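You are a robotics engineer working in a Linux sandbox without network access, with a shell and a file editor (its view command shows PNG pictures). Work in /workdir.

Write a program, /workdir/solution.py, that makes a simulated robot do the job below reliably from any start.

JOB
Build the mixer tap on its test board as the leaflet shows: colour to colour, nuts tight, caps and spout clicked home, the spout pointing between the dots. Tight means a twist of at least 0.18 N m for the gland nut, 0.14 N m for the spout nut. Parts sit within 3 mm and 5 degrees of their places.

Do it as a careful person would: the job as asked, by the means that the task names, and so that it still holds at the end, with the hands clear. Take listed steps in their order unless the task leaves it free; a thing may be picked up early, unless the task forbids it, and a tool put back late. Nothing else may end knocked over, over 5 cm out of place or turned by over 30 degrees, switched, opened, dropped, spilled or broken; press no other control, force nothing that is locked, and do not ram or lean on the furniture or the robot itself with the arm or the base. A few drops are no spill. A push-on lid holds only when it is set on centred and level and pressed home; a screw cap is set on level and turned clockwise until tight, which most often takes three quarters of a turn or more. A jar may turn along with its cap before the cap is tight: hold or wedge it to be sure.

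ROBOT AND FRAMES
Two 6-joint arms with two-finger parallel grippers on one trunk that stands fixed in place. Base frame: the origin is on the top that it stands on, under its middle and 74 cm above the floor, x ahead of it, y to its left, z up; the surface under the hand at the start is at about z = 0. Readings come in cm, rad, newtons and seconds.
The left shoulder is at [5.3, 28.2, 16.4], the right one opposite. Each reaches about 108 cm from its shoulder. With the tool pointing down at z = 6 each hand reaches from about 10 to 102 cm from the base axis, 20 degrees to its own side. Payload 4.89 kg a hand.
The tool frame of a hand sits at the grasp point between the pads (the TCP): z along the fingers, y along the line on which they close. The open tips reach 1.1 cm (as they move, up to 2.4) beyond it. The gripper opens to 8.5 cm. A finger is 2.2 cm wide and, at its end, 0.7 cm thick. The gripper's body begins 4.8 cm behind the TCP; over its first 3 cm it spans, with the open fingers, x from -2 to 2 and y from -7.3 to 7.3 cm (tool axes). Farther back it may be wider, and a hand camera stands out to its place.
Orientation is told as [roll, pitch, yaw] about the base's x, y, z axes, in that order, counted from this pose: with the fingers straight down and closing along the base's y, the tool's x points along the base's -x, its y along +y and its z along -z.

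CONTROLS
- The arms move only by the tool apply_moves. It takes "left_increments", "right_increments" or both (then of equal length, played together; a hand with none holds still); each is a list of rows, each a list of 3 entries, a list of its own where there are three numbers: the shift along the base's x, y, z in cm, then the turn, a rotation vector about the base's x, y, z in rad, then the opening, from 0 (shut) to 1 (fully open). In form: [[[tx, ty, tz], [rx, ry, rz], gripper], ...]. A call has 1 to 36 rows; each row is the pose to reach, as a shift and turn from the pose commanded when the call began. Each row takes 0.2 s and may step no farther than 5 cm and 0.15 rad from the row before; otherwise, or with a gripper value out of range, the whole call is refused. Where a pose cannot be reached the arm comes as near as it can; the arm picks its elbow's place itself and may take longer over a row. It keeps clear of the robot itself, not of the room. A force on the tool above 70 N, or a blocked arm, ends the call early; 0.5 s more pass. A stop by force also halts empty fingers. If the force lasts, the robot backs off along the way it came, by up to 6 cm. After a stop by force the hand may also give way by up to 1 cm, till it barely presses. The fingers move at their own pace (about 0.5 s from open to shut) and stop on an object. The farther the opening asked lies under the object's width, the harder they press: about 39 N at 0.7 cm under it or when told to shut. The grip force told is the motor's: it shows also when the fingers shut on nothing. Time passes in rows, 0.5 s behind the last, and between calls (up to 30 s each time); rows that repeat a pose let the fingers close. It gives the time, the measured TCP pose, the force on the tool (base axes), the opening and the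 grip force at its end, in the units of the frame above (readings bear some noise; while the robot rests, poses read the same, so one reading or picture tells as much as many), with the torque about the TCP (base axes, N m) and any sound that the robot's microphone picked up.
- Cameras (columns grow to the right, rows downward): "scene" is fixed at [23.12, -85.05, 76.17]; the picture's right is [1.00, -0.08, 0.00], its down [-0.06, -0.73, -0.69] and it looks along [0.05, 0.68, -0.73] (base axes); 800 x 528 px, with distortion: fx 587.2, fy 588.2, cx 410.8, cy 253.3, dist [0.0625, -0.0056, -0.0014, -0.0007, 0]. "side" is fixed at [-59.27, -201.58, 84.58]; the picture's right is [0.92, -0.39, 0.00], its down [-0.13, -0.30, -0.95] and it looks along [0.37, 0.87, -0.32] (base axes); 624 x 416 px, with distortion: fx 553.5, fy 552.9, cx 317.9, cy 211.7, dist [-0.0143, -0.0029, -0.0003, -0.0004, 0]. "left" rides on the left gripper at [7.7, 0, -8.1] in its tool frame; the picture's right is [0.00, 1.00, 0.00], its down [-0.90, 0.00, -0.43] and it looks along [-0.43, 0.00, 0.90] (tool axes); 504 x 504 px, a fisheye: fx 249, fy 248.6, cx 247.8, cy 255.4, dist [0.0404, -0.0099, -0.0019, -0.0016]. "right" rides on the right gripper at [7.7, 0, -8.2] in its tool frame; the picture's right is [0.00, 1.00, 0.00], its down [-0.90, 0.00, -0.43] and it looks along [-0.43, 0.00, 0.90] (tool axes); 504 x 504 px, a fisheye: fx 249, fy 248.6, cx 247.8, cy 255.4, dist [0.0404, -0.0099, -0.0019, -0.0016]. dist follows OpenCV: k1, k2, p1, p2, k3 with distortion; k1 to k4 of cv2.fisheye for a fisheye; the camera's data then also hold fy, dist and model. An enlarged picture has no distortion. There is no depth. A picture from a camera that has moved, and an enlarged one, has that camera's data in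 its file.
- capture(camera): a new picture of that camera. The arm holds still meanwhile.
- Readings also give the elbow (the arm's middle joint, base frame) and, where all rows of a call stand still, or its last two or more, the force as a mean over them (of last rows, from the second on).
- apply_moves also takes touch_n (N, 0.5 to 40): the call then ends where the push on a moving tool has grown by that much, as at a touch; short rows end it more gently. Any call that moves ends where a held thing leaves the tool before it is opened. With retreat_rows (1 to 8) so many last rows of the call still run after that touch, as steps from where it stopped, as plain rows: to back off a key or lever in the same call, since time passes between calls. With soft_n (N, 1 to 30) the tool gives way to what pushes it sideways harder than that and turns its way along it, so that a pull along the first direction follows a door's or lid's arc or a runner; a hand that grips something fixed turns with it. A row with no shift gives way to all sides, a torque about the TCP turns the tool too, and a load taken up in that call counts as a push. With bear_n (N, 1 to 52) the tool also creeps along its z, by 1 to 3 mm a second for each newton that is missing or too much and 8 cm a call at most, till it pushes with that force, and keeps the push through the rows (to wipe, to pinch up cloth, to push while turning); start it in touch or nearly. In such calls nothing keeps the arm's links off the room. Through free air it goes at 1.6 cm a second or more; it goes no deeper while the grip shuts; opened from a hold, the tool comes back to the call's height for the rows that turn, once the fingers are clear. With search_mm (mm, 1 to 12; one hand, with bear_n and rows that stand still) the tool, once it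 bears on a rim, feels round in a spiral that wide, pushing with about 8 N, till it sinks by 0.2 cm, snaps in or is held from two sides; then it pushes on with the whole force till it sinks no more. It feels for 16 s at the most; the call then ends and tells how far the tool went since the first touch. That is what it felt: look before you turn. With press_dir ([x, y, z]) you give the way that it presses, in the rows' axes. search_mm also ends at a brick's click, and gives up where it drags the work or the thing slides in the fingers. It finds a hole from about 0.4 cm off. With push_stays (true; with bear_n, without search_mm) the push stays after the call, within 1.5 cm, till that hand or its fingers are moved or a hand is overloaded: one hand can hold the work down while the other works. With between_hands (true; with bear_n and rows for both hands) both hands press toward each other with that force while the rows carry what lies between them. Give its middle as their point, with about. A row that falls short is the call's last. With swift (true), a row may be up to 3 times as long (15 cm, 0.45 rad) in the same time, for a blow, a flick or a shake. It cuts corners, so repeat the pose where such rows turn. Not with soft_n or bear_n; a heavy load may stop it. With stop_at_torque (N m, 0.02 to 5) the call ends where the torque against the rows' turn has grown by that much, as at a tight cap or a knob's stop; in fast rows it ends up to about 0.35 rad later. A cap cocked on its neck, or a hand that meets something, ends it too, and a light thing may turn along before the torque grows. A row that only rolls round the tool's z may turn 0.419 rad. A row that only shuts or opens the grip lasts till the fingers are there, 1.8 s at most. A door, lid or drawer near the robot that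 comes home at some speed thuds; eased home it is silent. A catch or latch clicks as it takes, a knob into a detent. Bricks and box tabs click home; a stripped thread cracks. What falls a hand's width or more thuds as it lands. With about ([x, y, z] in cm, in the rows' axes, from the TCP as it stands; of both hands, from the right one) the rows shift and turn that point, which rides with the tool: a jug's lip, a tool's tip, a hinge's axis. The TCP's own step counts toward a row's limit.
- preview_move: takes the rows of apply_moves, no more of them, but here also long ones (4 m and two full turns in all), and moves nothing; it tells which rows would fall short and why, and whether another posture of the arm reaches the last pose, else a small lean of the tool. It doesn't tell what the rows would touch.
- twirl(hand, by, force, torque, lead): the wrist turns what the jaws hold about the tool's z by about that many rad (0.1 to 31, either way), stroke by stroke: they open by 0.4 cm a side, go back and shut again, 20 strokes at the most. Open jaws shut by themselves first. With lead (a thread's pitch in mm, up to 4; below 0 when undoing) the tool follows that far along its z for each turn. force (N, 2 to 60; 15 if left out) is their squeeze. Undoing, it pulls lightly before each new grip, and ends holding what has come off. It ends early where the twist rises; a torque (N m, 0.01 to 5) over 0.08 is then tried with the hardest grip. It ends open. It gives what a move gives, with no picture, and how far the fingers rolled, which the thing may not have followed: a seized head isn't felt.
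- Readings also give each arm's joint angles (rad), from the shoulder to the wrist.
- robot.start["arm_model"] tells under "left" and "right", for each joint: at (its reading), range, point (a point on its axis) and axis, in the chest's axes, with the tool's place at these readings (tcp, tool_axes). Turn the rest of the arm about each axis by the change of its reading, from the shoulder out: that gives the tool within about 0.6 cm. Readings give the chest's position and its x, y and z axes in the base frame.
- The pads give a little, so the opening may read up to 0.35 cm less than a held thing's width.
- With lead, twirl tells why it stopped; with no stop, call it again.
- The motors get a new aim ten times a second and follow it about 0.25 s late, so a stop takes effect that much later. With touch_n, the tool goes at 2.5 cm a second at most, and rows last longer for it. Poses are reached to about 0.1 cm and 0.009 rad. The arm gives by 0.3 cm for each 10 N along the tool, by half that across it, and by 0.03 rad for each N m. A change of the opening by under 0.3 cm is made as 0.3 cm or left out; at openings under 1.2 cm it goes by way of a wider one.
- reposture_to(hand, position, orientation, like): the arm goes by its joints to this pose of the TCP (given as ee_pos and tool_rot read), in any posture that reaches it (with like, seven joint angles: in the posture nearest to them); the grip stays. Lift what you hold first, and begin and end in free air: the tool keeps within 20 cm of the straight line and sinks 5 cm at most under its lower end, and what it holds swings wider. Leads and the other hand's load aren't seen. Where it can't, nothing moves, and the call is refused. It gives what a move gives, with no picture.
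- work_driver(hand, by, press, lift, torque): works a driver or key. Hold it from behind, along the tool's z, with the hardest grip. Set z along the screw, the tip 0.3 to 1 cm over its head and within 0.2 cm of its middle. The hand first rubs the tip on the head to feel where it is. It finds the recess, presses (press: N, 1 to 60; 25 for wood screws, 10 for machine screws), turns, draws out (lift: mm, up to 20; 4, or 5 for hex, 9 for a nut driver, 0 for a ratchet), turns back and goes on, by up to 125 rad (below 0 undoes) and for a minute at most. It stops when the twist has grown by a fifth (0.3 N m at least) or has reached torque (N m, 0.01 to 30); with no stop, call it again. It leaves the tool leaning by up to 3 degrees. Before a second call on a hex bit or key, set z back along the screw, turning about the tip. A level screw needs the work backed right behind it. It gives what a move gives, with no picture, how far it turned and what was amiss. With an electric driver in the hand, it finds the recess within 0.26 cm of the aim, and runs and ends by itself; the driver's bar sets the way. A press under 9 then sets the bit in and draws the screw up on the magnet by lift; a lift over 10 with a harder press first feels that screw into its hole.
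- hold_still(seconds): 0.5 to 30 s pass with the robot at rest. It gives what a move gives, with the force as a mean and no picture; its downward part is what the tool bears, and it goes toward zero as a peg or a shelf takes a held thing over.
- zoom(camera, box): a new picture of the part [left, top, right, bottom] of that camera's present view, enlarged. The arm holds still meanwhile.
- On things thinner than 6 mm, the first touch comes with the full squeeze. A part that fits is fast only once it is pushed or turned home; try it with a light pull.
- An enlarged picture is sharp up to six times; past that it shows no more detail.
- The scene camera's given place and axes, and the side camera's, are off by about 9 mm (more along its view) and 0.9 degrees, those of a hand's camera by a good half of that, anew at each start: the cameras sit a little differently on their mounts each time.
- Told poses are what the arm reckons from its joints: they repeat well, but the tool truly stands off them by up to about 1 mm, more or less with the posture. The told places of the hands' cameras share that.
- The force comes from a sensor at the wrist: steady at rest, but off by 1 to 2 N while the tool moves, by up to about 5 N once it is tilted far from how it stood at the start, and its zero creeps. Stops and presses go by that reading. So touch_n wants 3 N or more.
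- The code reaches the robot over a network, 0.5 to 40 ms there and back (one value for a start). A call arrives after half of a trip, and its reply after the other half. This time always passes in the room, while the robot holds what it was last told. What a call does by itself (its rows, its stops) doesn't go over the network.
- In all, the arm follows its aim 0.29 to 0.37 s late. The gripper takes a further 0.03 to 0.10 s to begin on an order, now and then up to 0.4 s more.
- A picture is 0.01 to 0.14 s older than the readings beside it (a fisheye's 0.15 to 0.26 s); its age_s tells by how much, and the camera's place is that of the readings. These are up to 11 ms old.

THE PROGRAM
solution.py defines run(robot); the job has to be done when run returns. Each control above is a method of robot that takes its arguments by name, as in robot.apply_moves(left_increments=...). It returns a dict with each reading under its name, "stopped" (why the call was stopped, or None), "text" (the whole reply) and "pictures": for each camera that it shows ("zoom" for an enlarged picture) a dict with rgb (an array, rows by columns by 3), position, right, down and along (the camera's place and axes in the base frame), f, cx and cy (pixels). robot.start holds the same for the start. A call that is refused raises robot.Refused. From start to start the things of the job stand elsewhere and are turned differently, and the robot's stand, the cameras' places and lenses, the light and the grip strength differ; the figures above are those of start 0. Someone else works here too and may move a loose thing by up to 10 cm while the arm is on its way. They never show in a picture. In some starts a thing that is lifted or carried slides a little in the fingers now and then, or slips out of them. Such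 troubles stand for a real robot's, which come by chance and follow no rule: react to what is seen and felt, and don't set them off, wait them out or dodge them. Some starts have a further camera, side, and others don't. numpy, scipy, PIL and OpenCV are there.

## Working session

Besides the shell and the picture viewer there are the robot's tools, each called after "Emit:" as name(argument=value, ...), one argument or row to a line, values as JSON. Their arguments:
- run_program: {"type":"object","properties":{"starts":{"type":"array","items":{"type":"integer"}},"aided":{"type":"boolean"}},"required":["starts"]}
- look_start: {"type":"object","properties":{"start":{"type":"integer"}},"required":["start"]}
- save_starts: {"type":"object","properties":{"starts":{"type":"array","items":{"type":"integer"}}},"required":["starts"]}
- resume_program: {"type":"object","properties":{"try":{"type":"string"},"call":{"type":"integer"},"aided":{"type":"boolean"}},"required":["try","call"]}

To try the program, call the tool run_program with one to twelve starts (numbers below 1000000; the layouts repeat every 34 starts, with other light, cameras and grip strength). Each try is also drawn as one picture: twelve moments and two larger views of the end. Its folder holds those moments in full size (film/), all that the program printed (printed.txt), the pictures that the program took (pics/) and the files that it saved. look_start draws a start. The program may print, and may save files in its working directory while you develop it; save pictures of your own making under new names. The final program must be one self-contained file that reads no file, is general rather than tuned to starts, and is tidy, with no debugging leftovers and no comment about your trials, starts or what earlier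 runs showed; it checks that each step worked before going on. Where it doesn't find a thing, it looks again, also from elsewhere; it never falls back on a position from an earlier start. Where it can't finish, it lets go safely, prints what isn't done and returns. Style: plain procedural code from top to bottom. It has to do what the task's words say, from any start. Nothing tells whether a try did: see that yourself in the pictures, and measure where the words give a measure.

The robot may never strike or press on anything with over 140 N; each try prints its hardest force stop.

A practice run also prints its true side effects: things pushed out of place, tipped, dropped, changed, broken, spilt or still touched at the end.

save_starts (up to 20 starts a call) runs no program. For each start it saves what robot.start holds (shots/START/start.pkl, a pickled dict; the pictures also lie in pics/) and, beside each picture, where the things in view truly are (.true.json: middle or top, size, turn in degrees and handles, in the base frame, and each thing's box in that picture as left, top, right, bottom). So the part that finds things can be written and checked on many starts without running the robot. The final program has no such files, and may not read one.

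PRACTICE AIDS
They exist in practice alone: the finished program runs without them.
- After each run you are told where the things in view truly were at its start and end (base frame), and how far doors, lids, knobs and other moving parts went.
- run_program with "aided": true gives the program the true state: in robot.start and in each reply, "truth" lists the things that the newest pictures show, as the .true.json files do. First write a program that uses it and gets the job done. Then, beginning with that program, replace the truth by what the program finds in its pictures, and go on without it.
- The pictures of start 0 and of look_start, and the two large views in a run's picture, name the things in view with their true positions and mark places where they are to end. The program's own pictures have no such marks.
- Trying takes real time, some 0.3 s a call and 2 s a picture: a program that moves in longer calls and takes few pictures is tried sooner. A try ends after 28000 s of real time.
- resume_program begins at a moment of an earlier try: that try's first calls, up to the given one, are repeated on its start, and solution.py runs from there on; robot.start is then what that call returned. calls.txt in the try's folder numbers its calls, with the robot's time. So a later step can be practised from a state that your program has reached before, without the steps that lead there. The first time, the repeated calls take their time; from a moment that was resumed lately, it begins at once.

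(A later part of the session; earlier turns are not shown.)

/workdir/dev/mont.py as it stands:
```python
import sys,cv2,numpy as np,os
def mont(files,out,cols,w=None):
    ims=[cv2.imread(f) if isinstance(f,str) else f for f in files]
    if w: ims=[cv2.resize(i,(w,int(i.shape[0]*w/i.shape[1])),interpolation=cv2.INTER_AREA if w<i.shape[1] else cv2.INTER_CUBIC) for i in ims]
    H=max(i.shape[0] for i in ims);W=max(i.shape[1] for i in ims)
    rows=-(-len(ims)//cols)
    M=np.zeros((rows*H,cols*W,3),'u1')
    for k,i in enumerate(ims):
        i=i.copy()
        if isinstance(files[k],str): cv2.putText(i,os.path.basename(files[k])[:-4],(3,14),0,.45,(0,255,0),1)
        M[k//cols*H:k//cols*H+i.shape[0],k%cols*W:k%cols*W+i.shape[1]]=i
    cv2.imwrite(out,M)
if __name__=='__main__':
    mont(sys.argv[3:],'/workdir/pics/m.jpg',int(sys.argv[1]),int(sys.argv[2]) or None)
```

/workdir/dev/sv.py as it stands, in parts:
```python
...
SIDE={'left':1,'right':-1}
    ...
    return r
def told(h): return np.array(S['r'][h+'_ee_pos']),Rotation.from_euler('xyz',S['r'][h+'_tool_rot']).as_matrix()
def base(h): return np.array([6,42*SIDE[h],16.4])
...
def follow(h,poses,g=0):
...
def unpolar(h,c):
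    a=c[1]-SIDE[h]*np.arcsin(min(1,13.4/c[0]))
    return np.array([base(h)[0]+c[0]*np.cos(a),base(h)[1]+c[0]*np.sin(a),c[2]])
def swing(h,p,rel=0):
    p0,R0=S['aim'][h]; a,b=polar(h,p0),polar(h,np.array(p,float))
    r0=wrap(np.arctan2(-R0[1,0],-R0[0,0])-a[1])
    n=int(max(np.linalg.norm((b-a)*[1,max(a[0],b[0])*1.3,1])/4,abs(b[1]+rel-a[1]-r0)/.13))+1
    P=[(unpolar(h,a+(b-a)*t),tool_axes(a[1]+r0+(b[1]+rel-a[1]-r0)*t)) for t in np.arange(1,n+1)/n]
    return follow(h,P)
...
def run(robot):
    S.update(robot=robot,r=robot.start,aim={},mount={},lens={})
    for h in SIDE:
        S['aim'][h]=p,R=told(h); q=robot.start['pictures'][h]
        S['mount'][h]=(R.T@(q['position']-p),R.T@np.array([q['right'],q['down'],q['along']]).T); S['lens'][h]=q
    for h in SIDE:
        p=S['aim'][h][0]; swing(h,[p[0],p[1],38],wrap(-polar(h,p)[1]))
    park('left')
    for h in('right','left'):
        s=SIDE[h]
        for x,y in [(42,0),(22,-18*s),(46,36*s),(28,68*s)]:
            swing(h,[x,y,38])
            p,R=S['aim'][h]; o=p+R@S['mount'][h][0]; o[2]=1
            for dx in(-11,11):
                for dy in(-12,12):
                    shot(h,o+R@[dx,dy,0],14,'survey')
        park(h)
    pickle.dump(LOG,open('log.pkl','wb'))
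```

Emit:
run_program(
  starts=[0,1,2,4,6,7,10,26,27,28,30,33],
)

```text
start 0: the program crashed; ended at 0 s after 1 calls; force stops 0; side effects: none; picture: runs/007_start0/film.png
truly, at the start (base frame, cm): mixer body middle [12.0, 17.5, 3.1], turned -33.0 degrees; wall rose middle [17.7, -0.1, 0.8], turned -94.0 degrees; union seal middle [14.7, -34.5, 0.4], turned 27.0 degrees; red cartridge middle [36.6, -35.4, 3.5], turned -131.0 degrees; valve cover middle [53.6, 35.4, 1.0], turned 21.0 degrees; cross lever middle [44.2, -16.9, 0.9], turned -37.0 degrees; wall rose middle [19.1, -14.7, 0.8], turned -113.0 degrees; union seal middle [27.1, -19.0, 0.4], turned 171.0 degrees; blue cartridge middle [20.5, -36.6, 3.5], turned 2.0 degrees; valve cover middle [49.2, 7.5, 1.0], turned -40.0 degrees; cross lever middle [49.6, -30.8, 0.9], turned 83.0 degrees; spout bush middle [40.4, -0.1, 1.6], turned -106.0 degrees; spout ring middle [37.0, -51.5, 0.4], turned 130.0 degrees; gland nut middle [34.9, 14.5, 0.7], turned -84.0 degrees; red index cap middle [47.6, 26.2, 0.6], turned 12.0 degrees; gland nut middle [39.6, 32.3, 0.7], turned 68.0 degrees
truly, at the end (base frame, cm): mixer body middle [12.0, 17.5, 3.1], turned -33.0 degrees; wall rose middle [17.7, -0.1, 0.8], turned -94.0 degrees; union seal middle [14.7, -34.5, 0.4], turned 27.0 degrees; red cartridge middle [36.6, -35.4, 3.5], turned -131.0 degrees; valve cover middle [53.6, 35.4, 1.0], turned 21.0 degrees; cross lever middle [44.2, -16.9, 0.9], turned -37.0 degrees; wall rose middle [19.1, -14.7, 0.8], turned -113.0 degrees; union seal middle [27.1, -19.0, 0.4], turned 171.0 degrees; blue cartridge middle [20.5, -36.6, 3.5], turned 2.0 degrees; valve cover middle [49.2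, 7.5, 1.0], turned -40.0 degrees; cross lever middle [49.6, -30.8, 0.9], turned 83.0 degrees; spout bush middle [40.4, -0.1, 1.6], turned -106.0 degrees; spout ring middle [37.0, -51.5, 0.4], turned 130.0 degrees; gland nut middle [34.9, 14.5, 0.7], turned -84.0 degrees; red index cap middle [47.6, 26.2, 0.6], turned 12.0 degrees; gland nut middle [39.6, 32.3, 0.7], turned 68.0 degrees
Traceback (most recent call last):
  File "solution.py", line 61, in run
    p=S['aim'][h][0]; swing(h,[p[0],p[1],38],wrap(-polar(h,p)[1]))
                      ~~~~~^^^^^^^^^^^^^^^^^^^^^^^^^^^^^^^^^^^^^^^
  File "solution.py", line 44, in swing
    return follow(h,P)
  File "solution.py", line 27, in follow
    r=act('apply_moves',**{h+'_increments':rows(h,part,g)})
  File "solution.py", line 15, in act
    r=getattr(S['robot'],name)(**k)
Refused: row 1 steps farther than a row can; nothing moved

start 1: the program crashed; ended at 0 s after 1 calls; force stops 0; side effects: none; picture: runs/007_start1/film.png
truly, at the start (base frame, cm): mixer body middle [21.2, 56.5, 3.1], turned -21.0 degrees; wall rose middle [37.9, -13.1, 0.8], turned 4.0 degrees; union seal middle [43.7, -3.3, 0.4], turned 26.0 degrees; red cartridge middle [17.8, 7.4, 3.5], turned 107.0 degrees; valve cover middle [38.6, 74.9, 1.0], turned 125.0 degrees; cross lever middle [29.7, -17.0, 0.9], turned 118.0 degrees; wall rose middle [7.7, 13.9, 0.8], turned 124.0 degrees; union seal middle [51.2, -15.0, 0.4], turned -129.0 degrees; blue cartridge middle [17.2, 13.8, 3.5], turned 90.0 degrees; valve cover middle [44.3, 56.6, 1.0], turned -59.0 degrees; cross lever middle [41.6, 13.7, 0.9], turned -11.0 degrees; spout bush middle [32.0, -2.2, 1.6], turned -58.0 degrees; spout ring middle [5.5, -16.5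, 0.4], turned 167.0 degrees; gland nut middle [17.3, 35.8, 0.7], turned -96.0 degrees; red index cap middle [37.6, 47.6, 0.6], turned -37.0 degrees; gland nut middle [28.7, 44.5, 0.7], turned -105.0 degrees
truly, at the end (base frame, cm): mixer body middle [21.2, 56.5, 3.1], turned -21.0 degrees; wall rose middle [37.9, -13.1, 0.8], turned 4.0 degrees; union seal middle [43.7, -3.3, 0.4], turned 26.0 degrees; red cartridge middle [17.8, 7.4, 3.5], turned 107.0 degrees; valve cover middle [38.6, 74.9, 1.0], turned 125.0 degrees; cross lever middle [29.7, -17.0, 0.9], turned 118.0 degrees; wall rose middle [7.7, 13.9, 0.8], turned 124.0 degrees; union seal middle [51.2, -15.0, 0.4], turned -129.0 degrees; blue cartridge middle [17.2, 13.8, 3.5], turned 90.0 degrees; valve cover middle [44.3, 56.6, 1.0], turned -59.0 degrees; cross lever middle [41.6, 13.7, 0.9], turned -11.0 degrees; spout bush middle [32.0, -2.2, 1.6], turned -58.0 degrees; spout ring middle [5.5, -16.5, 0.4], turned 167.0 degrees; gland nut middle [17.3, 35.8, 0.7], turned -96.0 degrees; red index cap middle [37.6, 47.6, 0.6], turned -37.0 degrees; gland nut middle [28.7, 44.5, 0.7], turned -105.0 degrees
Traceback (most recent call last):
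  File "solution.py", line 61, in run
    p=S['aim'][h][0]; swing(h,[p[0],p[1],38],wrap(-polar(h,p)[1]))
                      ~~~~~^^^^^^^^^^^^^^^^^^^^^^^^^^^^^^^^^^^^^^^
  File "solution.py", line 44, in swing
    return follow(h,P)
  File "solution.py", line 27, in follow
    r=act('apply_moves',**{h+'_increments':rows(h,part,g)})
  File "solution.py", line 15, in act
    r=getattr(S['robot'],name)(**k)
Refused: row 1 steps farther than a row can; nothing moved

start 2: the program crashed; ended at 0 s after 1 calls; force stops 0; side effects: none; picture: runs/007_start2/film.png
truly, at the start (base frame, cm): mixer body middle [16.3, 6.8, 3.1], turned -89.0 degrees; wall rose middle [45.3, -28.6, 0.8], turned -85.0 degrees; union seal middle [35.4, -14.8, 0.4], turned 106.0 degrees; red cartridge middle [18.4, -38.3, 3.5], turned 32.0 degrees; valve cover middle [49.6, 26.9, 1.0], turned -67.0 degrees; cross lever middle [40.3, -9.1, 0.9], turned -9.0 degrees; wall rose middle [5.6, -22.7, 0.8], turned -131.0 degrees; union seal middle [20.4, -47.1, 0.4], turned -148.0 degrees; blue cartridge middle [38.8, 11.7, 3.5], turned 171.0 degrees; valve cover middle [31.7, 54.0, 1.0], turned 160.0 degrees; cross lever middle [20.9, -18.8, 0.9], turned 65.0 degrees; spout bush middle [38.6, -32.1, 1.6], turned -75.0 degrees; spout ring middle [30.4, -29.6, 0.4], turned -158.0 degrees; gland nut middle [25.9, 18.4, 0.7], turned -76.0 degrees; red index cap middle [28.8, 30.5, 0.6], turned -116.0 degrees; gland nut middle [18.4, 24.1, 0.7], turned -96.0 degrees
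truly, at the end (base frame, cm): mixer body middle [16.3, 6.8, 3.1], turned -89.0 degrees; wall rose middle [45.3, -28.6, 0.8], turned -85.0 degrees; union seal middle [35.4, -14.8, 0.4], turned 106.0 degrees; red cartridge middle [18.4, -38.3, 3.5], turned 32.0 degrees; valve cover middle [49.6, 26.9, 1.0], turned -67.0 degrees; cross lever middle [40.3, -9.1, 0.9], turned -9.0 degrees; wall rose middle [5.6, -22.7, 0.8], turned -131.0 degrees; union seal middle [20.4, -47.1, 0.4], turned -148.0 degrees; blue cartridge middle [38.8, 11.7, 3.5], turned 171.0 degrees; valve cover middle [31.7, 54.0, 1.0], turned 160.0 degrees; cross lever middle [20.9, -18.8, 0.9], turned 65.0 degrees; spout bush middle [38.6, -32.1, 1.6], turned -75.0 degrees; spout ring middle [30.4, -29.6, 0.4], turned -158.0 degrees; gland nut middle [25.9, 18.4, 0.7], turned -76.0 degrees; red index cap middle [28.8, 30.5, 0.6], turned -116.0 degrees; gland nut middle [18.4, 24.1, 0.7], turned -96.0 degrees
Traceback (most recent call last):
  File "solution.py", line 61, in run
    p=S['aim'][h][0]; swing(h,[p[0],p[1],38],wrap(-polar(h,p)[1]))
                      ~~~~~^^^^^^^^^^^^^^^^^^^^^^^^^^^^^^^^^^^^^^^
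  File "solution.py", line 44, in swing
    return follow(h,P)
  File "solution.py", line 27, in follow
    r=act('apply_moves',**{h+'_increments':rows(h,part,g)})
  File "solution.py", line 15, in act
    r=getattr(S['robot'],name)(**k)
Refused: row 1 steps farther than a row can; nothing moved

start 4: the program crashed; ended at 0 s after 1 calls; force stops 0; side effects: none; picture: runs/007_start4/film.png
truly, at the start (base frame, cm): mixer body middle [17.5, 27.5, 3.1], turned 55.0 degrees; wall rose middle [12.2, 2.7, 0.8], turned -2.0 degrees; union seal middle [33.0, -22.2, 0.4], turned 82.0 degrees; red cartridge middle [24.1, 10.6, 3.5], turned 176.0 degrees; valve cover middle [33.9, 51.4, 1.0], turned 169.0 degrees; cross lever middle [40.3, 12.2, 0.9], turned -91.0 degrees; wall rose middle [43.4, -10.0, 0.8], turned 155.0 degrees; union seal middle [33.1, -14.2, 0.4], turned 4.0 degrees; blue cartridge middle [38.3, -17.9, 3.5], turned 104.0 degrees; valve cover middle [61.1, 36.4, 1.0], turned 100.0 degrees; cross lever middle [20.8, -10.0, 0.9], turned -43.0 degrees; spout bush middle [58.7, -23.2, 1.6], turned 145.0 degrees; spout ring middle [17.2, -32.0, 0.4], turned 154.0 degrees; gland nut middle [43.9, 27.0, 0.7], turned -55.0 degrees; red index cap middle [36.1, 44.2, 0.6], turned -60.0 degrees; gland nut middle [34.0, 37.7, 0.7], turned -120.0 degrees
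truly, at the end (base frame, cm): mixer body middle [17.5, 27.5, 3.1], turned 55.0 degrees; wall rose middle [12.2, 2.7, 0.8], turned -2.0 degrees; union seal middle [33.0, -22.2, 0.4], turned 82.0 degrees; red cartridge middle [24.1, 10.6, 3.5], turned 176.0 degrees; valve cover middle [33.9, 51.4, 1.0], turned 169.0 degrees; cross lever middle [40.3, 12.2, 0.9], turned -91.0 degrees; wall rose middle [43.4, -10.0, 0.8], turned 155.0 degrees; union seal middle [33.1, -14.2, 0.4], turned 4.0 degrees; blue cartridge middle [38.3, -17.9, 3.5], turned 104.0 degrees; valve cover middle [61.1, 36.4, 1.0], turned 100.0 degrees; cross lever middle [20.8, -10.0, 0.9], turned -43.0 degrees; spout bush middle [58.7, -23.2, 1.6], turned 145.0 degrees; spout ring middle [17.2, -32.0, 0.4], turned 154.0 degrees; gland nut middle [43.9, 27.0, 0.7], turned -55.0 degrees; red index cap middle [36.1, 44.2, 0.6], turned -60.0 degrees; gland nut middle [34.0, 37.7, 0.7], turned -120.0 degrees
Traceback (most recent call last):
  File "solution.py", line 61, in run
    p=S['aim'][h][0]; swing(h,[p[0],p[1],38],wrap(-polar(h,p)[1]))
                      ~~~~~^^^^^^^^^^^^^^^^^^^^^^^^^^^^^^^^^^^^^^^
  File "solution.py", line 44, in swing
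    return follow(h,P)
  File "solution.py", line 27, in follow
    r=act('apply_moves',**{h+'_increments':rows(h,part,g)})
  File "solution.py", line 15, in act
    r=getattr(S['robot'],name)(**k)
Refused: row 1 steps farther than a row can; nothing moved

start 6: the program crashed; ended at 0 s after 1 calls; force stops 0; side effects: none; picture: runs/007_start6/film.png
truly, at the start (base frame, cm): mixer body middle [20.9, 26.6, 3.1], turned 70.0 degrees; wall rose middle [36.3, -21.6, 0.8], turned -161.0 degrees; union seal middle [45.8, -29.2, 0.4], turned 38.0 degrees; red cartridge middle [34.9, -38.4, 3.5], turned 156.0 degrees; valve cover middle [33.2, 47.6, 1.0], turned 160.0 degrees; cross lever middle [5.1, -20.7, 0.9], turned 101.0 degrees; wall rose middle [24.2, -23.5, 0.8], turned -129.0 degrees; union seal middle [44.1, -10.2, 0.4], turned -35.0 degrees; blue cartridge middle [22.2, -33.9, 3.5], turned -75.0 degrees; valve cover middle [38.9, 5.7, 1.0], turned -77.0 degrees; cross lever middle [46.7, -20.3, 0.9], turned -106.0 degrees; spout bush middle [23.7, -4.5, 1.6], turned 1.0 degrees; spout ring middle [32.3, -32.5, 0.4], turned 23.0 degrees; gland nut middle [38.1, 27.0, 0.7], turned -118.0 degrees; red index cap middle [46.9, 36.5, 0.6], turned 136.0 degrees; gland nut middle [31.4, 38.4, 0.7], turned -121.0 degrees
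truly, at the end (base frame, cm): mixer body middle [20.9, 26.6, 3.1], turned 70.0 degrees; wall rose middle [36.3, -21.6, 0.8], turned -161.0 degrees; union seal middle [45.8, -29.2, 0.4], turned 38.0 degrees; red cartridge middle [34.9, -38.4, 3.5], turned 156.0 degrees; valve cover middle [33.2, 47.6, 1.0], turned 160.0 degrees; cross lever middle [5.1, -20.7, 0.9], turned 101.0 degrees; wall rose middle [24.2, -23.5, 0.8], turned -129.0 degrees; union seal middle [44.1, -10.2, 0.4], turned -35.0 degrees; blue cartridge middle [22.2, -33.9, 3.5], turned -75.0 degrees; valve cover middle [38.9, 5.7, 1.0], turned -77.0 degrees; cross lever middle [46.7, -20.3, 0.9], turned -106.0 degrees; spout bush middle [23.7, -4.5, 1.6], turned 1.0 degrees; spout ring middle [32.3, -32.5, 0.4], turned 23.0 degrees; gland nut middle [38.1, 27.0, 0.7], turned -118.0 degrees; red index cap middle [46.9, 36.5, 0.6], turned 136.0 degrees; gland nut middle [31.4, 38.4, 0.7], turned -121.0 degrees
Traceback (most recent call last):
  File "solution.py", line 61, in run
    p=S['aim'][h][0]; swing(h,[p[0],p[1],38],wrap(-polar(h,p)[1]))
                      ~~~~~^^^^^^^^^^^^^^^^^^^^^^^^^^^^^^^^^^^^^^^
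  File "solution.py", line 44, in swing
    return follow(h,P)
  File "solution.py", line 27, in follow
    r=act('apply_moves',**{h+'_increments':rows(h,part,g)})
  File "solution.py", line 15, in act
    r=getattr(S['robot'],name)(**k)
Refused: row 1 steps farther than a row can; nothing moved

start 7: the program crashed; ended at 0 s after 1 calls; force stops 0; side effects: none; picture: runs/007_start7/film.png
truly, at the start (base frame, cm): mixer body middle [52.5, 26.2, 3.1], turned -172.0 degrees; wall rose middle [20.4, -46.9, 0.8], turned 148.0 degrees; union seal middle [26.9, -26.9, 0.4], turned -70.0 degrees; red cartridge middle [44.9, -20.1, 3.5], turned 179.0 degrees; valve cover middle [23.2, 19.0, 1.0], turned 153.0 degrees; cross lever middle [37.6, 7.1, 0.9], turned -52.0 degrees; wall rose middle [54.1, -33.6, 0.8], turned 74.0 degrees; union seal middle [45.5, -26.9, 0.4], turned -43.0 degrees; blue cartridge middle [33.3, -25.5, 3.5], turned -1.0 degrees; valve cover middle [51.2, 47.2, 1.0], turned -94.0 degrees; cross lever middle [7.6, -20.7, 0.9], turned 42.0 degrees; spout bush middle [35.8, -56.7, 1.6], turned -110.0 degrees; spout ring middle [38.3, -21.9, 0.4], turned -176.0 degrees; gland nut middle [38.1, 16.8, 0.7], turned 100.0 degrees; red index cap middle [33.8, 24.0, 0.6], turned -126.0 degrees; gland nut middle [30.7, 14.5, 0.7], turned -74.0 degrees
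truly, at the end (base frame, cm): mixer body middle [52.5, 26.2, 3.1], turned -172.0 degrees; wall rose middle [20.4, -46.9, 0.8], turned 148.0 degrees; union seal middle [26.9, -26.9, 0.4], turned -70.0 degrees; red cartridge middle [44.9, -20.1, 3.5], turned 179.0 degrees; valve cover middle [23.2, 19.0, 1.0], turned 153.0 degrees; cross lever middle [37.6, 7.1, 0.9], turned -52.0 degrees; wall rose middle [54.1, -33.6, 0.8], turned 74.0 degrees; union seal middle [45.5, -26.9, 0.4], turned -43.0 degrees; blue cartridge middle [33.3, -25.5, 3.5], turned -1.0 degrees; valve cover middle [51.2, 47.2, 1.0], turned -94.0 degrees; cross lever middle [7.6, -20.7, 0.9], turned 42.0 degrees; spout bush middle [35.8, -56.7, 1.6], turned -110.0 degrees; spout ring middle [38.3, -21.9, 0.4], turned -176.0 degrees; gland nut middle [38.1, 16.8, 0.7], turned 100.0 degrees; red index cap middle [33.8, 24.0, 0.6], turned -126.0 degrees; gland nut middle [30.7, 14.5, 0.7], turned -74.0 degrees
Traceback (most recent call last):
  File "solution.py", line 61, in run
    p=S['aim'][h][0]; swing(h,[p[0],p[1],38],wrap(-polar(h,p)[1]))
                      ~~~~~^^^^^^^^^^^^^^^^^^^^^^^^^^^^^^^^^^^^^^^
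  File "solution.py", line 44, in swing
    return follow(h,P)
  File "solution.py", line 27, in follow
    r=act('apply_moves',**{h+'_increments':rows(h,part,g)})
  File "solution.py", line 15, in act
    r=getattr(S['robot'],name)(**k)
Refused: row 1 steps farther than a row can; nothing moved

start 10: the program crashed; ended at 0 s after 1 calls; force stops 0; side effects: none; picture: runs/007_start10/film.png
truly, at the start (base frame, cm): mixer body middle [8.8, 22.3, 3.1], turned -93.0 degrees; wall rose middle [10.2, 6.6, 0.8], turned -30.0 degrees; union seal middle [31.5, -18.8, 0.4], turned -32.0 degrees; red cartridge middle [36.8, -42.5, 3.5], turned 109.0 degrees; valve cover middle [19.9, 7.2, 1.0], turned -52.0 degrees; cross lever middle [13.5, -28.9, 0.9], turned 89.0 degrees; wall rose middle [43.4, -19.9, 0.8], turned -58.0 degrees; union seal middle [30.4, -27.1, 0.4], turned -32.0 degrees; blue cartridge middle [49.7, -33.4, 3.5], turned -131.0 degrees; valve cover middle [48.2, 31.1, 1.0], turned -42.0 degrees; cross lever middle [45.8, 3.6, 0.9], turned -139.0 degrees; spout bush middle [23.7, -2.4, 1.6], turned 79.0 degrees; spout ring middle [19.5, -9.5, 0.4], turned 108.0 degrees; gland nut middle [34.5, 25.3, 0.7], turned -80.0 degrees; red index cap middle [46.0, 21.8, 0.6], turned -82.0 degrees; gland nut middle [35.5, 35.3, 0.7], turned -85.0 degrees
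truly, at the end (base frame, cm): mixer body middle [8.8, 22.3, 3.1], turned -93.0 degrees; wall rose middle [10.2, 6.6, 0.8], turned -30.0 degrees; union seal middle [31.5, -18.8, 0.4], turned -32.0 degrees; red cartridge middle [36.8, -42.5, 3.5], turned 109.0 degrees; valve cover middle [19.9, 7.2, 1.0], turned -52.0 degrees; cross lever middle [13.5, -28.9, 0.9], turned 89.0 degrees; wall rose middle [43.4, -19.9, 0.8], turned -58.0 degrees; union seal middle [30.4, -27.1, 0.4], turned -32.0 degrees; blue cartridge middle [49.7, -33.4, 3.5], turned -131.0 degrees; valve cover middle [48.2, 31.1, 1.0], turned -42.0 degrees; cross lever middle [45.8, 3.6, 0.9], turned -139.0 degrees; spout bush middle [23.7, -2.4, 1.6], turned 79.0 degrees; spout ring middle [19.5, -9.5, 0.4], turned 108.0 degrees; gland nut middle [34.5, 25.3, 0.7], turned -80.0 degrees; red index cap middle [46.0, 21.8, 0.6], turned -82.0 degrees; gland nut middle [35.5, 35.3, 0.7], turned -85.0 degrees
Traceback (most recent call last):
  File "solution.py", line 61, in run
    p=S['aim'][h][0]; swing(h,[p[0],p[1],38],wrap(-polar(h,p)[1]))
                      ~~~~~^^^^^^^^^^^^^^^^^^^^^^^^^^^^^^^^^^^^^^^
  File "solution.py", line 44, in swing
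    return follow(h,P)
  File "solution.py", line 27, in follow
    r=act('apply_moves',**{h+'_increments':rows(h,part,g)})
  File "solution.py", line 15, in act
    r=getattr(S['robot'],name)(**k)
Refused: row 1 steps farther than a row can; nothing moved

start 26: the program crashed; ended at 0 s after 1 calls; force stops 0; side effects: none; picture: runs/007_start26/film.png
truly, at the start (base frame, cm): mixer body middle [38.2, 6.5, 3.1], turned -95.0 degrees; wall rose middle [6.6, -13.9, 0.8], turned 171.0 degrees; union seal middle [30.0, -41.6, 0.4], turned -112.0 degrees; red cartridge middle [11.3, -24.4, 3.5], turned -55.0 degrees; valve cover middle [29.7, 0.8, 1.0], turned 31.0 degrees; cross lever middle [21.8, -57.8, 0.9], turned 18.0 degrees; wall rose middle [22.0, -46.9, 0.8], turned -83.0 degrees; union seal middle [35.9, -36.1, 0.4], turned -21.0 degrees; blue cartridge middle [36.9, -46.9, 3.5], turned -165.0 degrees; valve cover middle [37.2, -14.3, 1.0], turned 22.0 degrees; cross lever middle [10.6, -30.9, 0.9], turned -2.0 degrees; spout bush middle [22.0, -32.2, 1.6], turned -22.0 degrees; spout ring middle [40.0, -24.3, 0.4], turned 84.0 degrees; gland nut middle [12.3, 12.9, 0.7], turned -109.0 degrees; red index cap middle [31.3, 16.1, 0.6], turned -93.0 degrees; gland nut middle [26.3, 14.4, 0.7], turned -82.0 degrees
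truly, at the end (base frame, cm): mixer body middle [38.2, 6.5, 3.1], turned -95.0 degrees; wall rose middle [6.6, -13.9, 0.8], turned 171.0 degrees; union seal middle [30.0, -41.6, 0.4], turned -112.0 degrees; red cartridge middle [11.3, -24.4, 3.5], turned -55.0 degrees; valve cover middle [29.7, 0.8, 1.0], turned 31.0 degrees; cross lever middle [21.8, -57.8, 0.9], turned 18.0 degrees; wall rose middle [22.0, -46.9, 0.8], turned -83.0 degrees; union seal middle [35.9, -36.1, 0.4], turned -21.0 degrees; blue cartridge middle [36.9, -46.9, 3.5], turned -165.0 degrees; valve cover middle [37.2, -14.3, 1.0], turned 22.0 degrees; cross lever middle [10.6, -30.9, 0.9], turned -2.0 degrees; spout bush middle [22.0, -32.2, 1.6], turned -22.0 degrees; spout ring middle [40.0, -24.3, 0.4], turned 84.0 degrees; gland nut middle [12.3, 12.9, 0.7], turned -109.0 degrees; red index cap middle [31.3, 16.1, 0.6], turned -93.0 degrees; gland nut middle [26.3, 14.4, 0.7], turned -82.0 degrees
Traceback (most recent call last):
  File "solution.py", line 61, in run
    p=S['aim'][h][0]; swing(h,[p[0],p[1],38],wrap(-polar(h,p)[1]))
                      ~~~~~^^^^^^^^^^^^^^^^^^^^^^^^^^^^^^^^^^^^^^^
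  File "solution.py", line 44, in swing
    return follow(h,P)
  File "solution.py", line 27, in follow
    r=act('apply_moves',**{h+'_increments':rows(h,part,g)})
  File "solution.py", line 15, in act
    r=getattr(S['robot'],name)(**k)
Refused: row 1 steps farther than a row can; nothing moved

start 27: the program crashed; ended at 0 s after 1 calls; force stops 0; side effects: none; picture: runs/007_start27/film.png
truly, at the start (base frame, cm): mixer body middle [29.4, 59.8, 3.1], turned -99.0 degrees; wall rose middle [22.6, 18.3, 0.8], turned 66.0 degrees; union seal middle [32.6, -9.4, 0.4], turned -22.0 degrees; red cartridge middle [39.3, 13.5, 3.5], turned -151.0 degrees; valve cover middle [22.4, 43.9, 1.0], turned 154.0 degrees; cross lever middle [59.6, -23.3, 0.9], turned 54.0 degrees; wall rose middle [14.4, -13.1, 0.8], turned -70.0 degrees; union seal middle [38.6, -5.9, 0.4], turned -109.0 degrees; blue cartridge middle [15.8, -30.9, 3.5], turned 155.0 degrees; valve cover middle [48.6, 28.7, 1.0], turned 120.0 degrees; cross lever middle [51.0, -3.7, 0.9], turned 96.0 degrees; spout bush middle [15.3, 7.8, 1.6], turned 124.0 degrees; spout ring middle [38.1, 0.5, 0.4], turned -70.0 degrees; gland nut middle [41.7, 23.6, 0.7], turned -96.0 degrees; red index cap middle [36.2, 35.0, 0.6], turned -125.0 degrees; gland nut middle [29.6, 41.7, 0.7], turned -103.0 degrees
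truly, at the end (base frame, cm): mixer body middle [29.4, 59.8, 3.1], turned -99.0 degrees; wall rose middle [22.6, 18.3, 0.8], turned 66.0 degrees; union seal middle [32.6, -9.4, 0.4], turned -22.0 degrees; red cartridge middle [39.3, 13.5, 3.5], turned -151.0 degrees; valve cover middle [22.4, 43.9, 1.0], turned 154.0 degrees; cross lever middle [59.6, -23.3, 0.9], turned 54.0 degrees; wall rose middle [14.4, -13.1, 0.8], turned -70.0 degrees; union seal middle [38.6, -5.9, 0.4], turned -109.0 degrees; blue cartridge middle [15.8, -30.9, 3.5], turned 155.0 degrees; valve cover middle [48.6, 28.7, 1.0], turned 120.0 degrees; cross lever middle [51.0, -3.7, 0.9], turned 96.0 degrees; spout bush middle [15.3, 7.8, 1.6], turned 124.0 degrees; spout ring middle [38.1, 0.5, 0.4], turned -70.0 degrees; gland nut middle [41.7, 23.6, 0.7], turned -96.0 degrees; red index cap middle [36.2, 35.0, 0.6], turned -125.0 degrees; gland nut middle [29.6, 41.7, 0.7], turned -103.0 degrees
Traceback (most recent call last):
  File "solution.py", line 61, in run
    p=S['aim'][h][0]; swing(h,[p[0],p[1],38],wrap(-polar(h,p)[1]))
                      ~~~~~^^^^^^^^^^^^^^^^^^^^^^^^^^^^^^^^^^^^^^^
  File "solution.py", line 44, in swing
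    return follow(h,P)
  File "solution.py", line 27, in follow
    r=act('apply_moves',**{h+'_increments':rows(h,part,g)})
  File "solution.py", line 15, in act
    r=getattr(S['robot'],name)(**k)
Refused: row 1 steps farther than a row can; nothing moved

start 28: the program crashed; ended at 0 s after 1 calls; force stops 0; side effects: none; picture: runs/007_start28/film.png
truly, at the start (base frame, cm): mixer body middle [7.0, 15.4, 3.1], turned -117.0 degrees; wall rose middle [37.2, -38.8, 0.8], turned -144.0 degrees; union seal middle [30.1, -38.6, 0.4], turned -1.0 degrees; red cartridge middle [27.6, -31.1, 3.5], turned 175.0 degrees; valve cover middle [30.8, 24.6, 1.0], turned -167.0 degrees; cross lever middle [60.4, -16.6, 0.9], turned 9.0 degrees; wall rose middle [12.2, 0.4, 0.8], turned 44.0 degrees; union seal middle [10.9, -16.6, 0.4], turned 26.0 degrees; blue cartridge middle [37.8, 6.0, 3.5], turned -78.0 degrees; valve cover middle [21.1, 12.5, 1.0], turned 70.0 degrees; cross lever middle [28.7, -14.3, 0.9], turned -27.0 degrees; spout bush middle [29.8, -21.2, 1.6], turned 79.0 degrees; spout ring middle [42.5, -19.6, 0.4], turned -117.0 degrees; gland nut middle [23.0, 24.7, 0.7], turned -110.0 degrees; red index cap middle [41.6, 18.0, 0.6], turned 31.0 degrees; gland nut middle [27.6, 31.7, 0.7], turned 84.0 degrees
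truly, at the end (base frame, cm): mixer body middle [7.0, 15.4, 3.1], turned -117.0 degrees; wall rose middle [37.2, -38.8, 0.8], turned -144.0 degrees; union seal middle [30.1, -38.6, 0.4], turned -1.0 degrees; red cartridge middle [27.6, -31.1, 3.5], turned 175.0 degrees; valve cover middle [30.8, 24.6, 1.0], turned -167.0 degrees; cross lever middle [60.4, -16.6, 0.9], turned 9.0 degrees; wall rose middle [12.2, 0.4, 0.8], turned 44.0 degrees; union seal middle [10.9, -16.6, 0.4], turned 26.0 degrees; blue cartridge middle [37.8, 6.0, 3.5], turned -78.0 degrees; valve cover middle [21.1, 12.5, 1.0], turned 70.0 degrees; cross lever middle [28.7, -14.3, 0.9], turned -27.0 degrees; spout bush middle [29.8, -21.2, 1.6], turned 79.0 degrees; spout ring middle [42.5, -19.6, 0.4], turned -117.0 degrees; gland nut middle [23.0, 24.7, 0.7], turned -110.0 degrees; red index cap middle [41.6, 18.0, 0.6], turned 31.0 degrees; gland nut middle [27.6, 31.7, 0.7], turned 84.0 degrees
Traceback (most recent call last):
  File "solution.py", line 61, in run
    p=S['aim'][h][0]; swing(h,[p[0],p[1],38],wrap(-polar(h,p)[1]))
                      ~~~~~^^^^^^^^^^^^^^^^^^^^^^^^^^^^^^^^^^^^^^^
  File "solution.py", line 44, in swing
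    return follow(h,P)
  File "solution.py", line 27, in follow
    r=act('apply_moves',**{h+'_increments':rows(h,part,g)})
  File "solution.py", line 15, in act
    r=getattr(S['robot'],name)(**k)
Refused: row 1 steps farther than a row can; nothing moved

start 30: the program crashed; ended at 0 s after 1 calls; force stops 0; side effects: none; picture: runs/007_start30/film.png
truly, at the start (base frame, cm): mixer body middle [2.8, 22.4, 3.1], turned -114.0 degrees; wall rose middle [34.0, -23.2, 0.8], turned 130.0 degrees; union seal middle [25.8, -50.4, 0.4], turned 106.0 degrees; red cartridge middle [17.7, -60.9, 3.5], turned -28.0 degrees; valve cover middle [27.2, -11.2, 1.0], turned -9.0 degrees; cross lever middle [25.3, -33.8, 0.9], turned 69.0 degrees; wall rose middle [-9.2, -54.9, 0.8], turned -66.0 degrees; union seal middle [26.8, -70.0, 0.4], turned 137.0 degrees; blue cartridge middle [35.6, -16.0, 3.5], turned -16.0 degrees; valve cover middle [32.1, 10.7, 1.0], turned 177.0 degrees; cross lever middle [36.0, -62.5, 0.9], turned -116.0 degrees; spout bush middle [10.0, -59.2, 1.6], turned -173.0 degrees; spout ring middle [3.6, -26.2, 0.4], turned -14.0 degrees; gland nut middle [12.1, 1.1, 0.7], turned -119.0 degrees; red index cap middle [20.3, -1.4, 0.6], turned -85.0 degrees; gland nut middle [20.5, 6.6, 0.7], turned -107.0 degrees
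truly, at the end (base frame, cm): mixer body middle [2.8, 22.4, 3.1], turned -114.0 degrees; wall rose middle [34.0, -23.2, 0.8], turned 130.0 degrees; union seal middle [25.8, -50.4, 0.4], turned 106.0 degrees; red cartridge middle [17.7, -60.9, 3.5], turned -28.0 degrees; valve cover middle [27.2, -11.2, 1.0], turned -9.0 degrees; cross lever middle [25.3, -33.8, 0.9], turned 69.0 degrees; wall rose middle [-9.2, -54.9, 0.8], turned -66.0 degrees; union seal middle [26.8, -70.0, 0.4], turned 137.0 degrees; blue cartridge middle [35.6, -16.0, 3.5], turned -16.0 degrees; valve cover middle [32.1, 10.7, 1.0], turned 177.0 degrees; cross lever middle [36.0, -62.5, 0.9], turned -116.0 degrees; spout bush middle [10.0, -59.2, 1.6], turned -173.0 degrees; spout ring middle [3.6, -26.2, 0.4], turned -14.0 degrees; gland nut middle [12.1, 1.1, 0.7], turned -119.0 degrees; red index cap middle [20.3, -1.4, 0.6], turned -85.0 degrees; gland nut middle [20.5, 6.6, 0.7], turned -107.0 degrees
Traceback (most recent call last):
  File "solution.py", line 61, in run
    p=S['aim'][h][0]; swing(h,[p[0],p[1],38],wrap(-polar(h,p)[1]))
                      ~~~~~^^^^^^^^^^^^^^^^^^^^^^^^^^^^^^^^^^^^^^^
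  File "solution.py", line 44, in swing
    return follow(h,P)
  File "solution.py", line 27, in follow
    r=act('apply_moves',**{h+'_increments':rows(h,part,g)})
  File "solution.py", line 15, in act
    r=getattr(S['robot'],name)(**k)
Refused: row 1 steps farther than a row can; nothing moved

start 33: the program crashed; ended at 0 s after 1 calls; force stops 0; side effects: none; picture: runs/007_start33/film.png
truly, at the start (base frame, cm): mixer body middle [11.1, 23.0, 3.1], turned -93.0 degrees; wall rose middle [54.7, -27.8, 0.8], turned 41.0 degrees; union seal middle [45.5, -16.2, 0.4], turned -155.0 degrees; red cartridge middle [17.7, -30.8, 3.5], turned -44.0 degrees; valve cover middle [42.2, 14.2, 1.0], turned -48.0 degrees; cross lever middle [41.9, -7.0, 0.9], turned 115.0 degrees; wall rose middle [38.5, -27.8, 0.8], turned 167.0 degrees; union seal middle [35.2, -39.0, 0.4], turned -82.0 degrees; blue cartridge middle [23.4, 9.5, 3.5], turned -95.0 degrees; valve cover middle [37.6, 36.2, 1.0], turned -109.0 degrees; cross lever middle [24.2, -15.2, 0.9], turned -32.0 degrees; spout bush middle [41.7, 7.7, 1.6], turned 75.0 degrees; spout ring middle [38.8, 1.5, 0.4], turned -22.0 degrees; gland nut middle [23.9, 27.2, 0.7], turned -62.0 degrees; red index cap middle [33.4, 28.5, 0.6], turned -91.0 degrees; gland nut middle [46.8, 26.5, 0.7], turned -77.0 degrees
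truly, at the end (base frame, cm): mixer body middle [11.1, 23.0, 3.1], turned -93.0 degrees; wall rose middle [54.7, -27.8, 0.8], turned 41.0 degrees; union seal middle [45.5, -16.2, 0.4], turned -155.0 degrees; red cartridge middle [17.7, -30.8, 3.5], turned -44.0 degrees; valve cover middle [42.2, 14.2, 1.0], turned -48.0 degrees; cross lever middle [41.9, -7.0, 0.9], turned 115.0 degrees; wall rose middle [38.5, -27.8, 0.8], turned 167.0 degrees; union seal middle [35.2, -39.0, 0.4], turned -82.0 degrees; blue cartridge middle [23.4, 9.5, 3.5], turned -95.0 degrees; valve cover middle [37.6, 36.2, 1.0], turned -109.0 degrees; cross lever middle [24.2, -15.2, 0.9], turned -32.0 degrees; spout bush middle [41.7, 7.7, 1.6], turned 75.0 degrees; spout ring middle [38.8, 1.5, 0.4], turned -22.0 degrees; gland nut middle [23.9, 27.2, 0.7], turned -62.0 degrees; red index cap middle [33.4, 28.5, 0.6], turned -91.0 degrees; gland nut middle [46.8, 26.5, 0.7], turned -77.0 degrees
Traceback (most recent call last):
  File "solution.py", line 61, in run
    p=S['aim'][h][0]; swing(h,[p[0],p[1],38],wrap(-polar(h,p)[1]))
                      ~~~~~^^^^^^^^^^^^^^^^^^^^^^^^^^^^^^^^^^^^^^^
  File "solution.py", line 44, in swing
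    return follow(h,P)
  File "solution.py", line 27, in follow
    r=act('apply_moves',**{h+'_increments':rows(h,part,g)})
  File "solution.py", line 15, in act
    r=getattr(S['robot'],name)(**k)
Refused: row 1 steps farther than a row can; nothing moved
```

```bash
cd /workdir && sed -i "s/_tool_rot'\]).as_matrix()/_tool_rot']).as_matrix()@DOWN/" dev/sv.py && cp dev/sv.py solution.py; rm -rf runs/007*
```

```text
(no output)
```

Emit:
run_program(
  starts=[30],
  aided=true,
)

```text
start 30: the program crashed; ended at 36 s after 28 calls; force stops 1, the hardest at 81 N; side effects: none; picture: runs/008_start30/film.png
truly, at the start (base frame, cm): mixer body middle [2.8, 22.4, 3.1], turned -114.0 degrees; wall rose middle [34.0, -23.2, 0.8], turned 130.0 degrees; union seal middle [25.8, -50.4, 0.4], turned 106.0 degrees; red cartridge middle [17.7, -60.9, 3.5], turned -28.0 degrees; valve cover middle [27.2, -11.2, 1.0], turned -9.0 degrees; cross lever middle [25.3, -33.8, 0.9], turned 69.0 degrees; wall rose middle [-9.2, -54.9, 0.8], turned -66.0 degrees; union seal middle [26.8, -70.0, 0.4], turned 137.0 degrees; blue cartridge middle [35.6, -16.0, 3.5], turned -16.0 degrees; valve cover middle [32.1, 10.7, 1.0], turned 177.0 degrees; cross lever middle [36.0, -62.5, 0.9], turned -116.0 degrees; spout bush middle [10.0, -59.2, 1.6], turned -173.0 degrees; spout ring middle [3.6, -26.2, 0.4], turned -14.0 degrees; gland nut middle [12.1, 1.1, 0.7], turned -119.0 degrees; red index cap middle [20.3, -1.4, 0.6], turned -85.0 degrees; gland nut middle [20.5, 6.6, 0.7], turned -107.0 degrees
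truly, at the end (base frame, cm): mixer body middle [2.8, 22.4, 3.1], turned -114.0 degrees; wall rose middle [34.0, -23.2, 0.8], turned 130.0 degrees; union seal middle [25.8, -50.4, 0.4], turned 106.0 degrees; red cartridge middle [17.7, -60.9, 3.5], turned -28.0 degrees; valve cover middle [27.2, -11.2, 1.0], turned -9.0 degrees; cross lever middle [25.3, -33.8, 0.9], turned 69.0 degrees; wall rose middle [-9.2, -54.9, 0.8], turned -66.0 degrees; union seal middle [26.8, -70.0, 0.4], turned 137.0 degrees; blue cartridge middle [35.6, -16.0, 3.5], turned -16.0 degrees; valve cover middle [32.1, 10.7, 1.0], turned 177.0 degrees; cross lever middle [36.0, -62.5, 0.9], turned -116.0 degrees; spout bush middle [10.0, -59.2, 1.6], turned -173.0 degrees; spout ring middle [3.6, -26.2, 0.4], turned -14.0 degrees; gland nut middle [12.1, 1.1, 0.7], turned -119.0 degrees; red index cap middle [20.3, -1.4, 0.6], turned -85.0 degrees; gland nut middle [20.5, 6.6, 0.7], turned -107.0 degrees
left TROUBLE [62.0927012  55.55169584 37.3442623 ] [60.48 11.59 38.05] stopped in row 6 (left hand): the force on the tool passed its limit at 81 N (the readings are from after the stop); the commanded pose is now the measured one {}
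Traceback (most recent call last):
  File "solution.py", line 66, in run
    swing(h,[x,y,38])
    ~~~~~^^^^^^^^^^^^
  File "solution.py", line 44, in swing
    return follow(h,P)
  File "solution.py", line 27, in follow
    r=act('apply_moves',**{h+'_increments':rows(h,part,g)})
  File "solution.py", line 15, in act
    r=getattr(S['robot'],name)(**k)
Refused: row 1 steps farther than a row can; nothing moved
```

```bash
cd /workdir; ls runs; python dev/mont.py 8 250 $(ls -d runs/*start30 | tail -1)/pics/*zoom.png
```

```text
003_start30
004_start0
005_start0
006_start0
008_start30
```

View /workdir/pics/m.jpg

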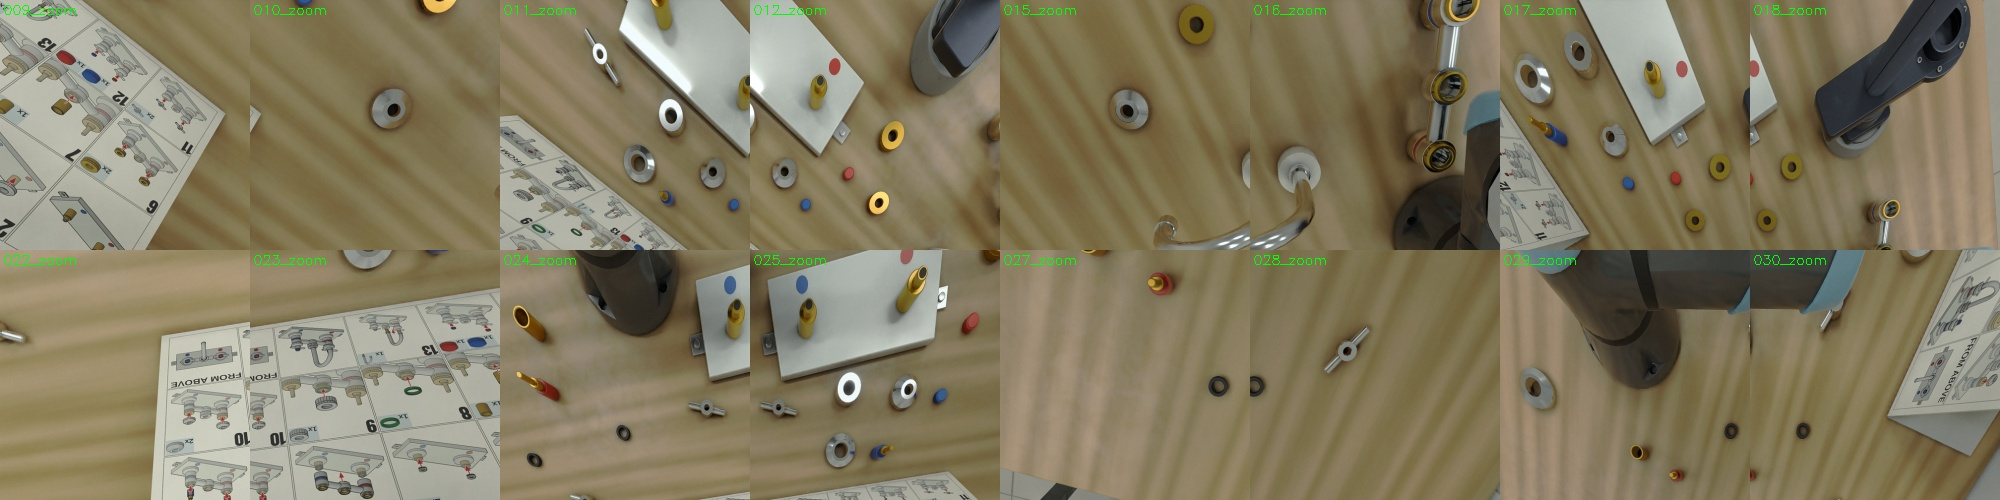

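```bash
cd /workdir && python - <<'E'
s=open('dev/sv.py').read()
s=s.replace("""    return follow(h,P)
""","""    if max(q[0][0] for q in P)>max(54,p0[0]+.5):
        if a[0]>45: swing(h,unpolar(h,[44,a[1]+SIDE[h]*(np.arcsin(13.4/44)-np.arcsin(13.4/a[0])),38]))
        else: swing(h,unpolar(h,[44,b[1],38]))
        return swing(h,p,rel)
    return follow(h,P)
""")
s=s.replace("[(42,0),(22,-18*s),(46,36*s),(28,68*s)]","[(28,68*s),(50,36*s),(46,4*s),(22,-18*s)]")
s=s.replace("max(a[0],b[0])*1.3,1])/4","max(a[0],b[0])*1.3,1])/3.8")
open('dev/sv.py','w').write(s)
E
cp dev/sv.py solution.py
```

```text
(no output)
```

Emit:
run_program(
  starts=[30,1],
  aided=true,
)

```text
start 30: the program ran to its end; ended at 80 s after 54 calls; force stops 0; side effects: none; picture: runs/009_start30/film.png
truly, at the start (base frame, cm): mixer body middle [2.8, 22.4, 3.1], turned -114.0 degrees; wall rose middle [34.0, -23.2, 0.8], turned 130.0 degrees; union seal middle [25.8, -50.4, 0.4], turned 106.0 degrees; red cartridge middle [17.7, -60.9, 3.5], turned -28.0 degrees; valve cover middle [27.2, -11.2, 1.0], turned -9.0 degrees; cross lever middle [25.3, -33.8, 0.9], turned 69.0 degrees; wall rose middle [-9.2, -54.9, 0.8], turned -66.0 degrees; union seal middle [26.8, -70.0, 0.4], turned 137.0 degrees; blue cartridge middle [35.6, -16.0, 3.5], turned -16.0 degrees; valve cover middle [32.1, 10.7, 1.0], turned 177.0 degrees; cross lever middle [36.0, -62.5, 0.9], turned -116.0 degrees; spout bush middle [10.0, -59.2, 1.6], turned -173.0 degrees; spout ring middle [3.6, -26.2, 0.4], turned -14.0 degrees; gland nut middle [12.1, 1.1, 0.7], turned -119.0 degrees; red index cap middle [20.3, -1.4, 0.6], turned -85.0 degrees; gland nut middle [20.5, 6.6, 0.7],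 turned -107.0 degrees
truly, at the end (base frame, cm): mixer body middle [2.8, 22.4, 3.1], turned -114.0 degrees; wall rose middle [34.0, -23.2, 0.8], turned 130.0 degrees; union seal middle [25.8, -50.4, 0.4], turned 106.0 degrees; red cartridge middle [17.7, -60.9, 3.5], turned -28.0 degrees; valve cover middle [27.2, -11.2, 1.0], turned -9.0 degrees; cross lever middle [25.3, -33.8, 0.9], turned 69.0 degrees; wall rose middle [-9.2, -54.9, 0.8], turned -66.0 degrees; union seal middle [26.8, -70.0, 0.4], turned 137.0 degrees; blue cartridge middle [35.6, -16.0, 3.5], turned -16.0 degrees; valve cover middle [32.1, 10.7, 1.0], turned 177.0 degrees; cross lever middle [36.0, -62.5, 0.9], turned -116.0 degrees; spout bush middle [10.0, -59.2, 1.6], turned -173.0 degrees; spout ring middle [3.6, -26.2, 0.4], turned -14.0 degrees; gland nut middle [12.1, 1.1, 0.7], turned -119.0 degrees; red index cap middle [20.3, -1.4, 0.6], turned -85.0 degrees; gland nut middle [20.5, 6.6, 0.7], turned -107.0 degrees

start 1: the program ran to its end; ended at 79 s after 54 calls; force stops 0; side effects: none; picture: runs/009_start1/film.png
truly, at the start (base frame, cm): mixer body middle [21.2, 56.5, 3.1], turned -21.0 degrees; wall rose middle [37.9, -13.1, 0.8], turned 4.0 degrees; union seal middle [43.7, -3.3, 0.4], turned 26.0 degrees; red cartridge middle [17.8, 7.4, 3.5], turned 107.0 degrees; valve cover middle [38.6, 74.9, 1.0], turned 125.0 degrees; cross lever middle [29.7, -17.0, 0.9], turned 118.0 degrees; wall rose middle [7.7, 13.9, 0.8], turned 124.0 degrees; union seal middle [51.2, -15.0, 0.4], turned -129.0 degrees; blue cartridge middle [17.2, 13.8, 3.5], turned 90.0 degrees; valve cover middle [44.3, 56.6, 1.0], turned -59.0 degrees; cross lever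 middle [41.6, 13.7, 0.9], turned -11.0 degrees; spout bush middle [32.0, -2.2, 1.6], turned -58.0 degrees; spout ring middle [5.5, -16.5, 0.4], turned 167.0 degrees; gland nut middle [17.3, 35.8, 0.7], turned -96.0 degrees; red index cap middle [37.6, 47.6, 0.6], turned -37.0 degrees; gland nut middle [28.7, 44.5, 0.7], turned -105.0 degrees
truly, at the end (base frame, cm): mixer body middle [21.2, 56.5, 3.1], turned -21.0 degrees; wall rose middle [37.9, -13.1, 0.8], turned 4.0 degrees; union seal middle [43.7, -3.3, 0.4], turned 26.0 degrees; red cartridge middle [17.8, 7.4, 3.5], turned 107.0 degrees; valve cover middle [38.6, 74.9, 1.0], turned 125.0 degrees; cross lever middle [29.7, -17.0, 0.9], turned 118.0 degrees; wall rose middle [7.7, 13.9, 0.8], turned 124.0 degrees; union seal middle [51.2, -15.0, 0.4], turned -129.0 degrees; blue cartridge middle [17.2, 13.8, 3.5], turned 90.0 degrees; valve cover middle [44.3, 56.6, 1.0], turned -59.0 degrees; cross lever middle [41.6, 13.7, 0.9], turned -11.0 degrees; spout bush middle [32.0, -2.2, 1.6], turned -58.0 degrees; spout ring middle [5.5, -16.5, 0.4], turned 167.0 degrees; gland nut middle [17.3, 35.8, 0.7], turned -96.0 degrees; red index cap middle [37.6, 47.6, 0.6], turned -37.0 degrees; gland nut middle [28.7, 44.5, 0.7], turned -105.0 degrees
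```

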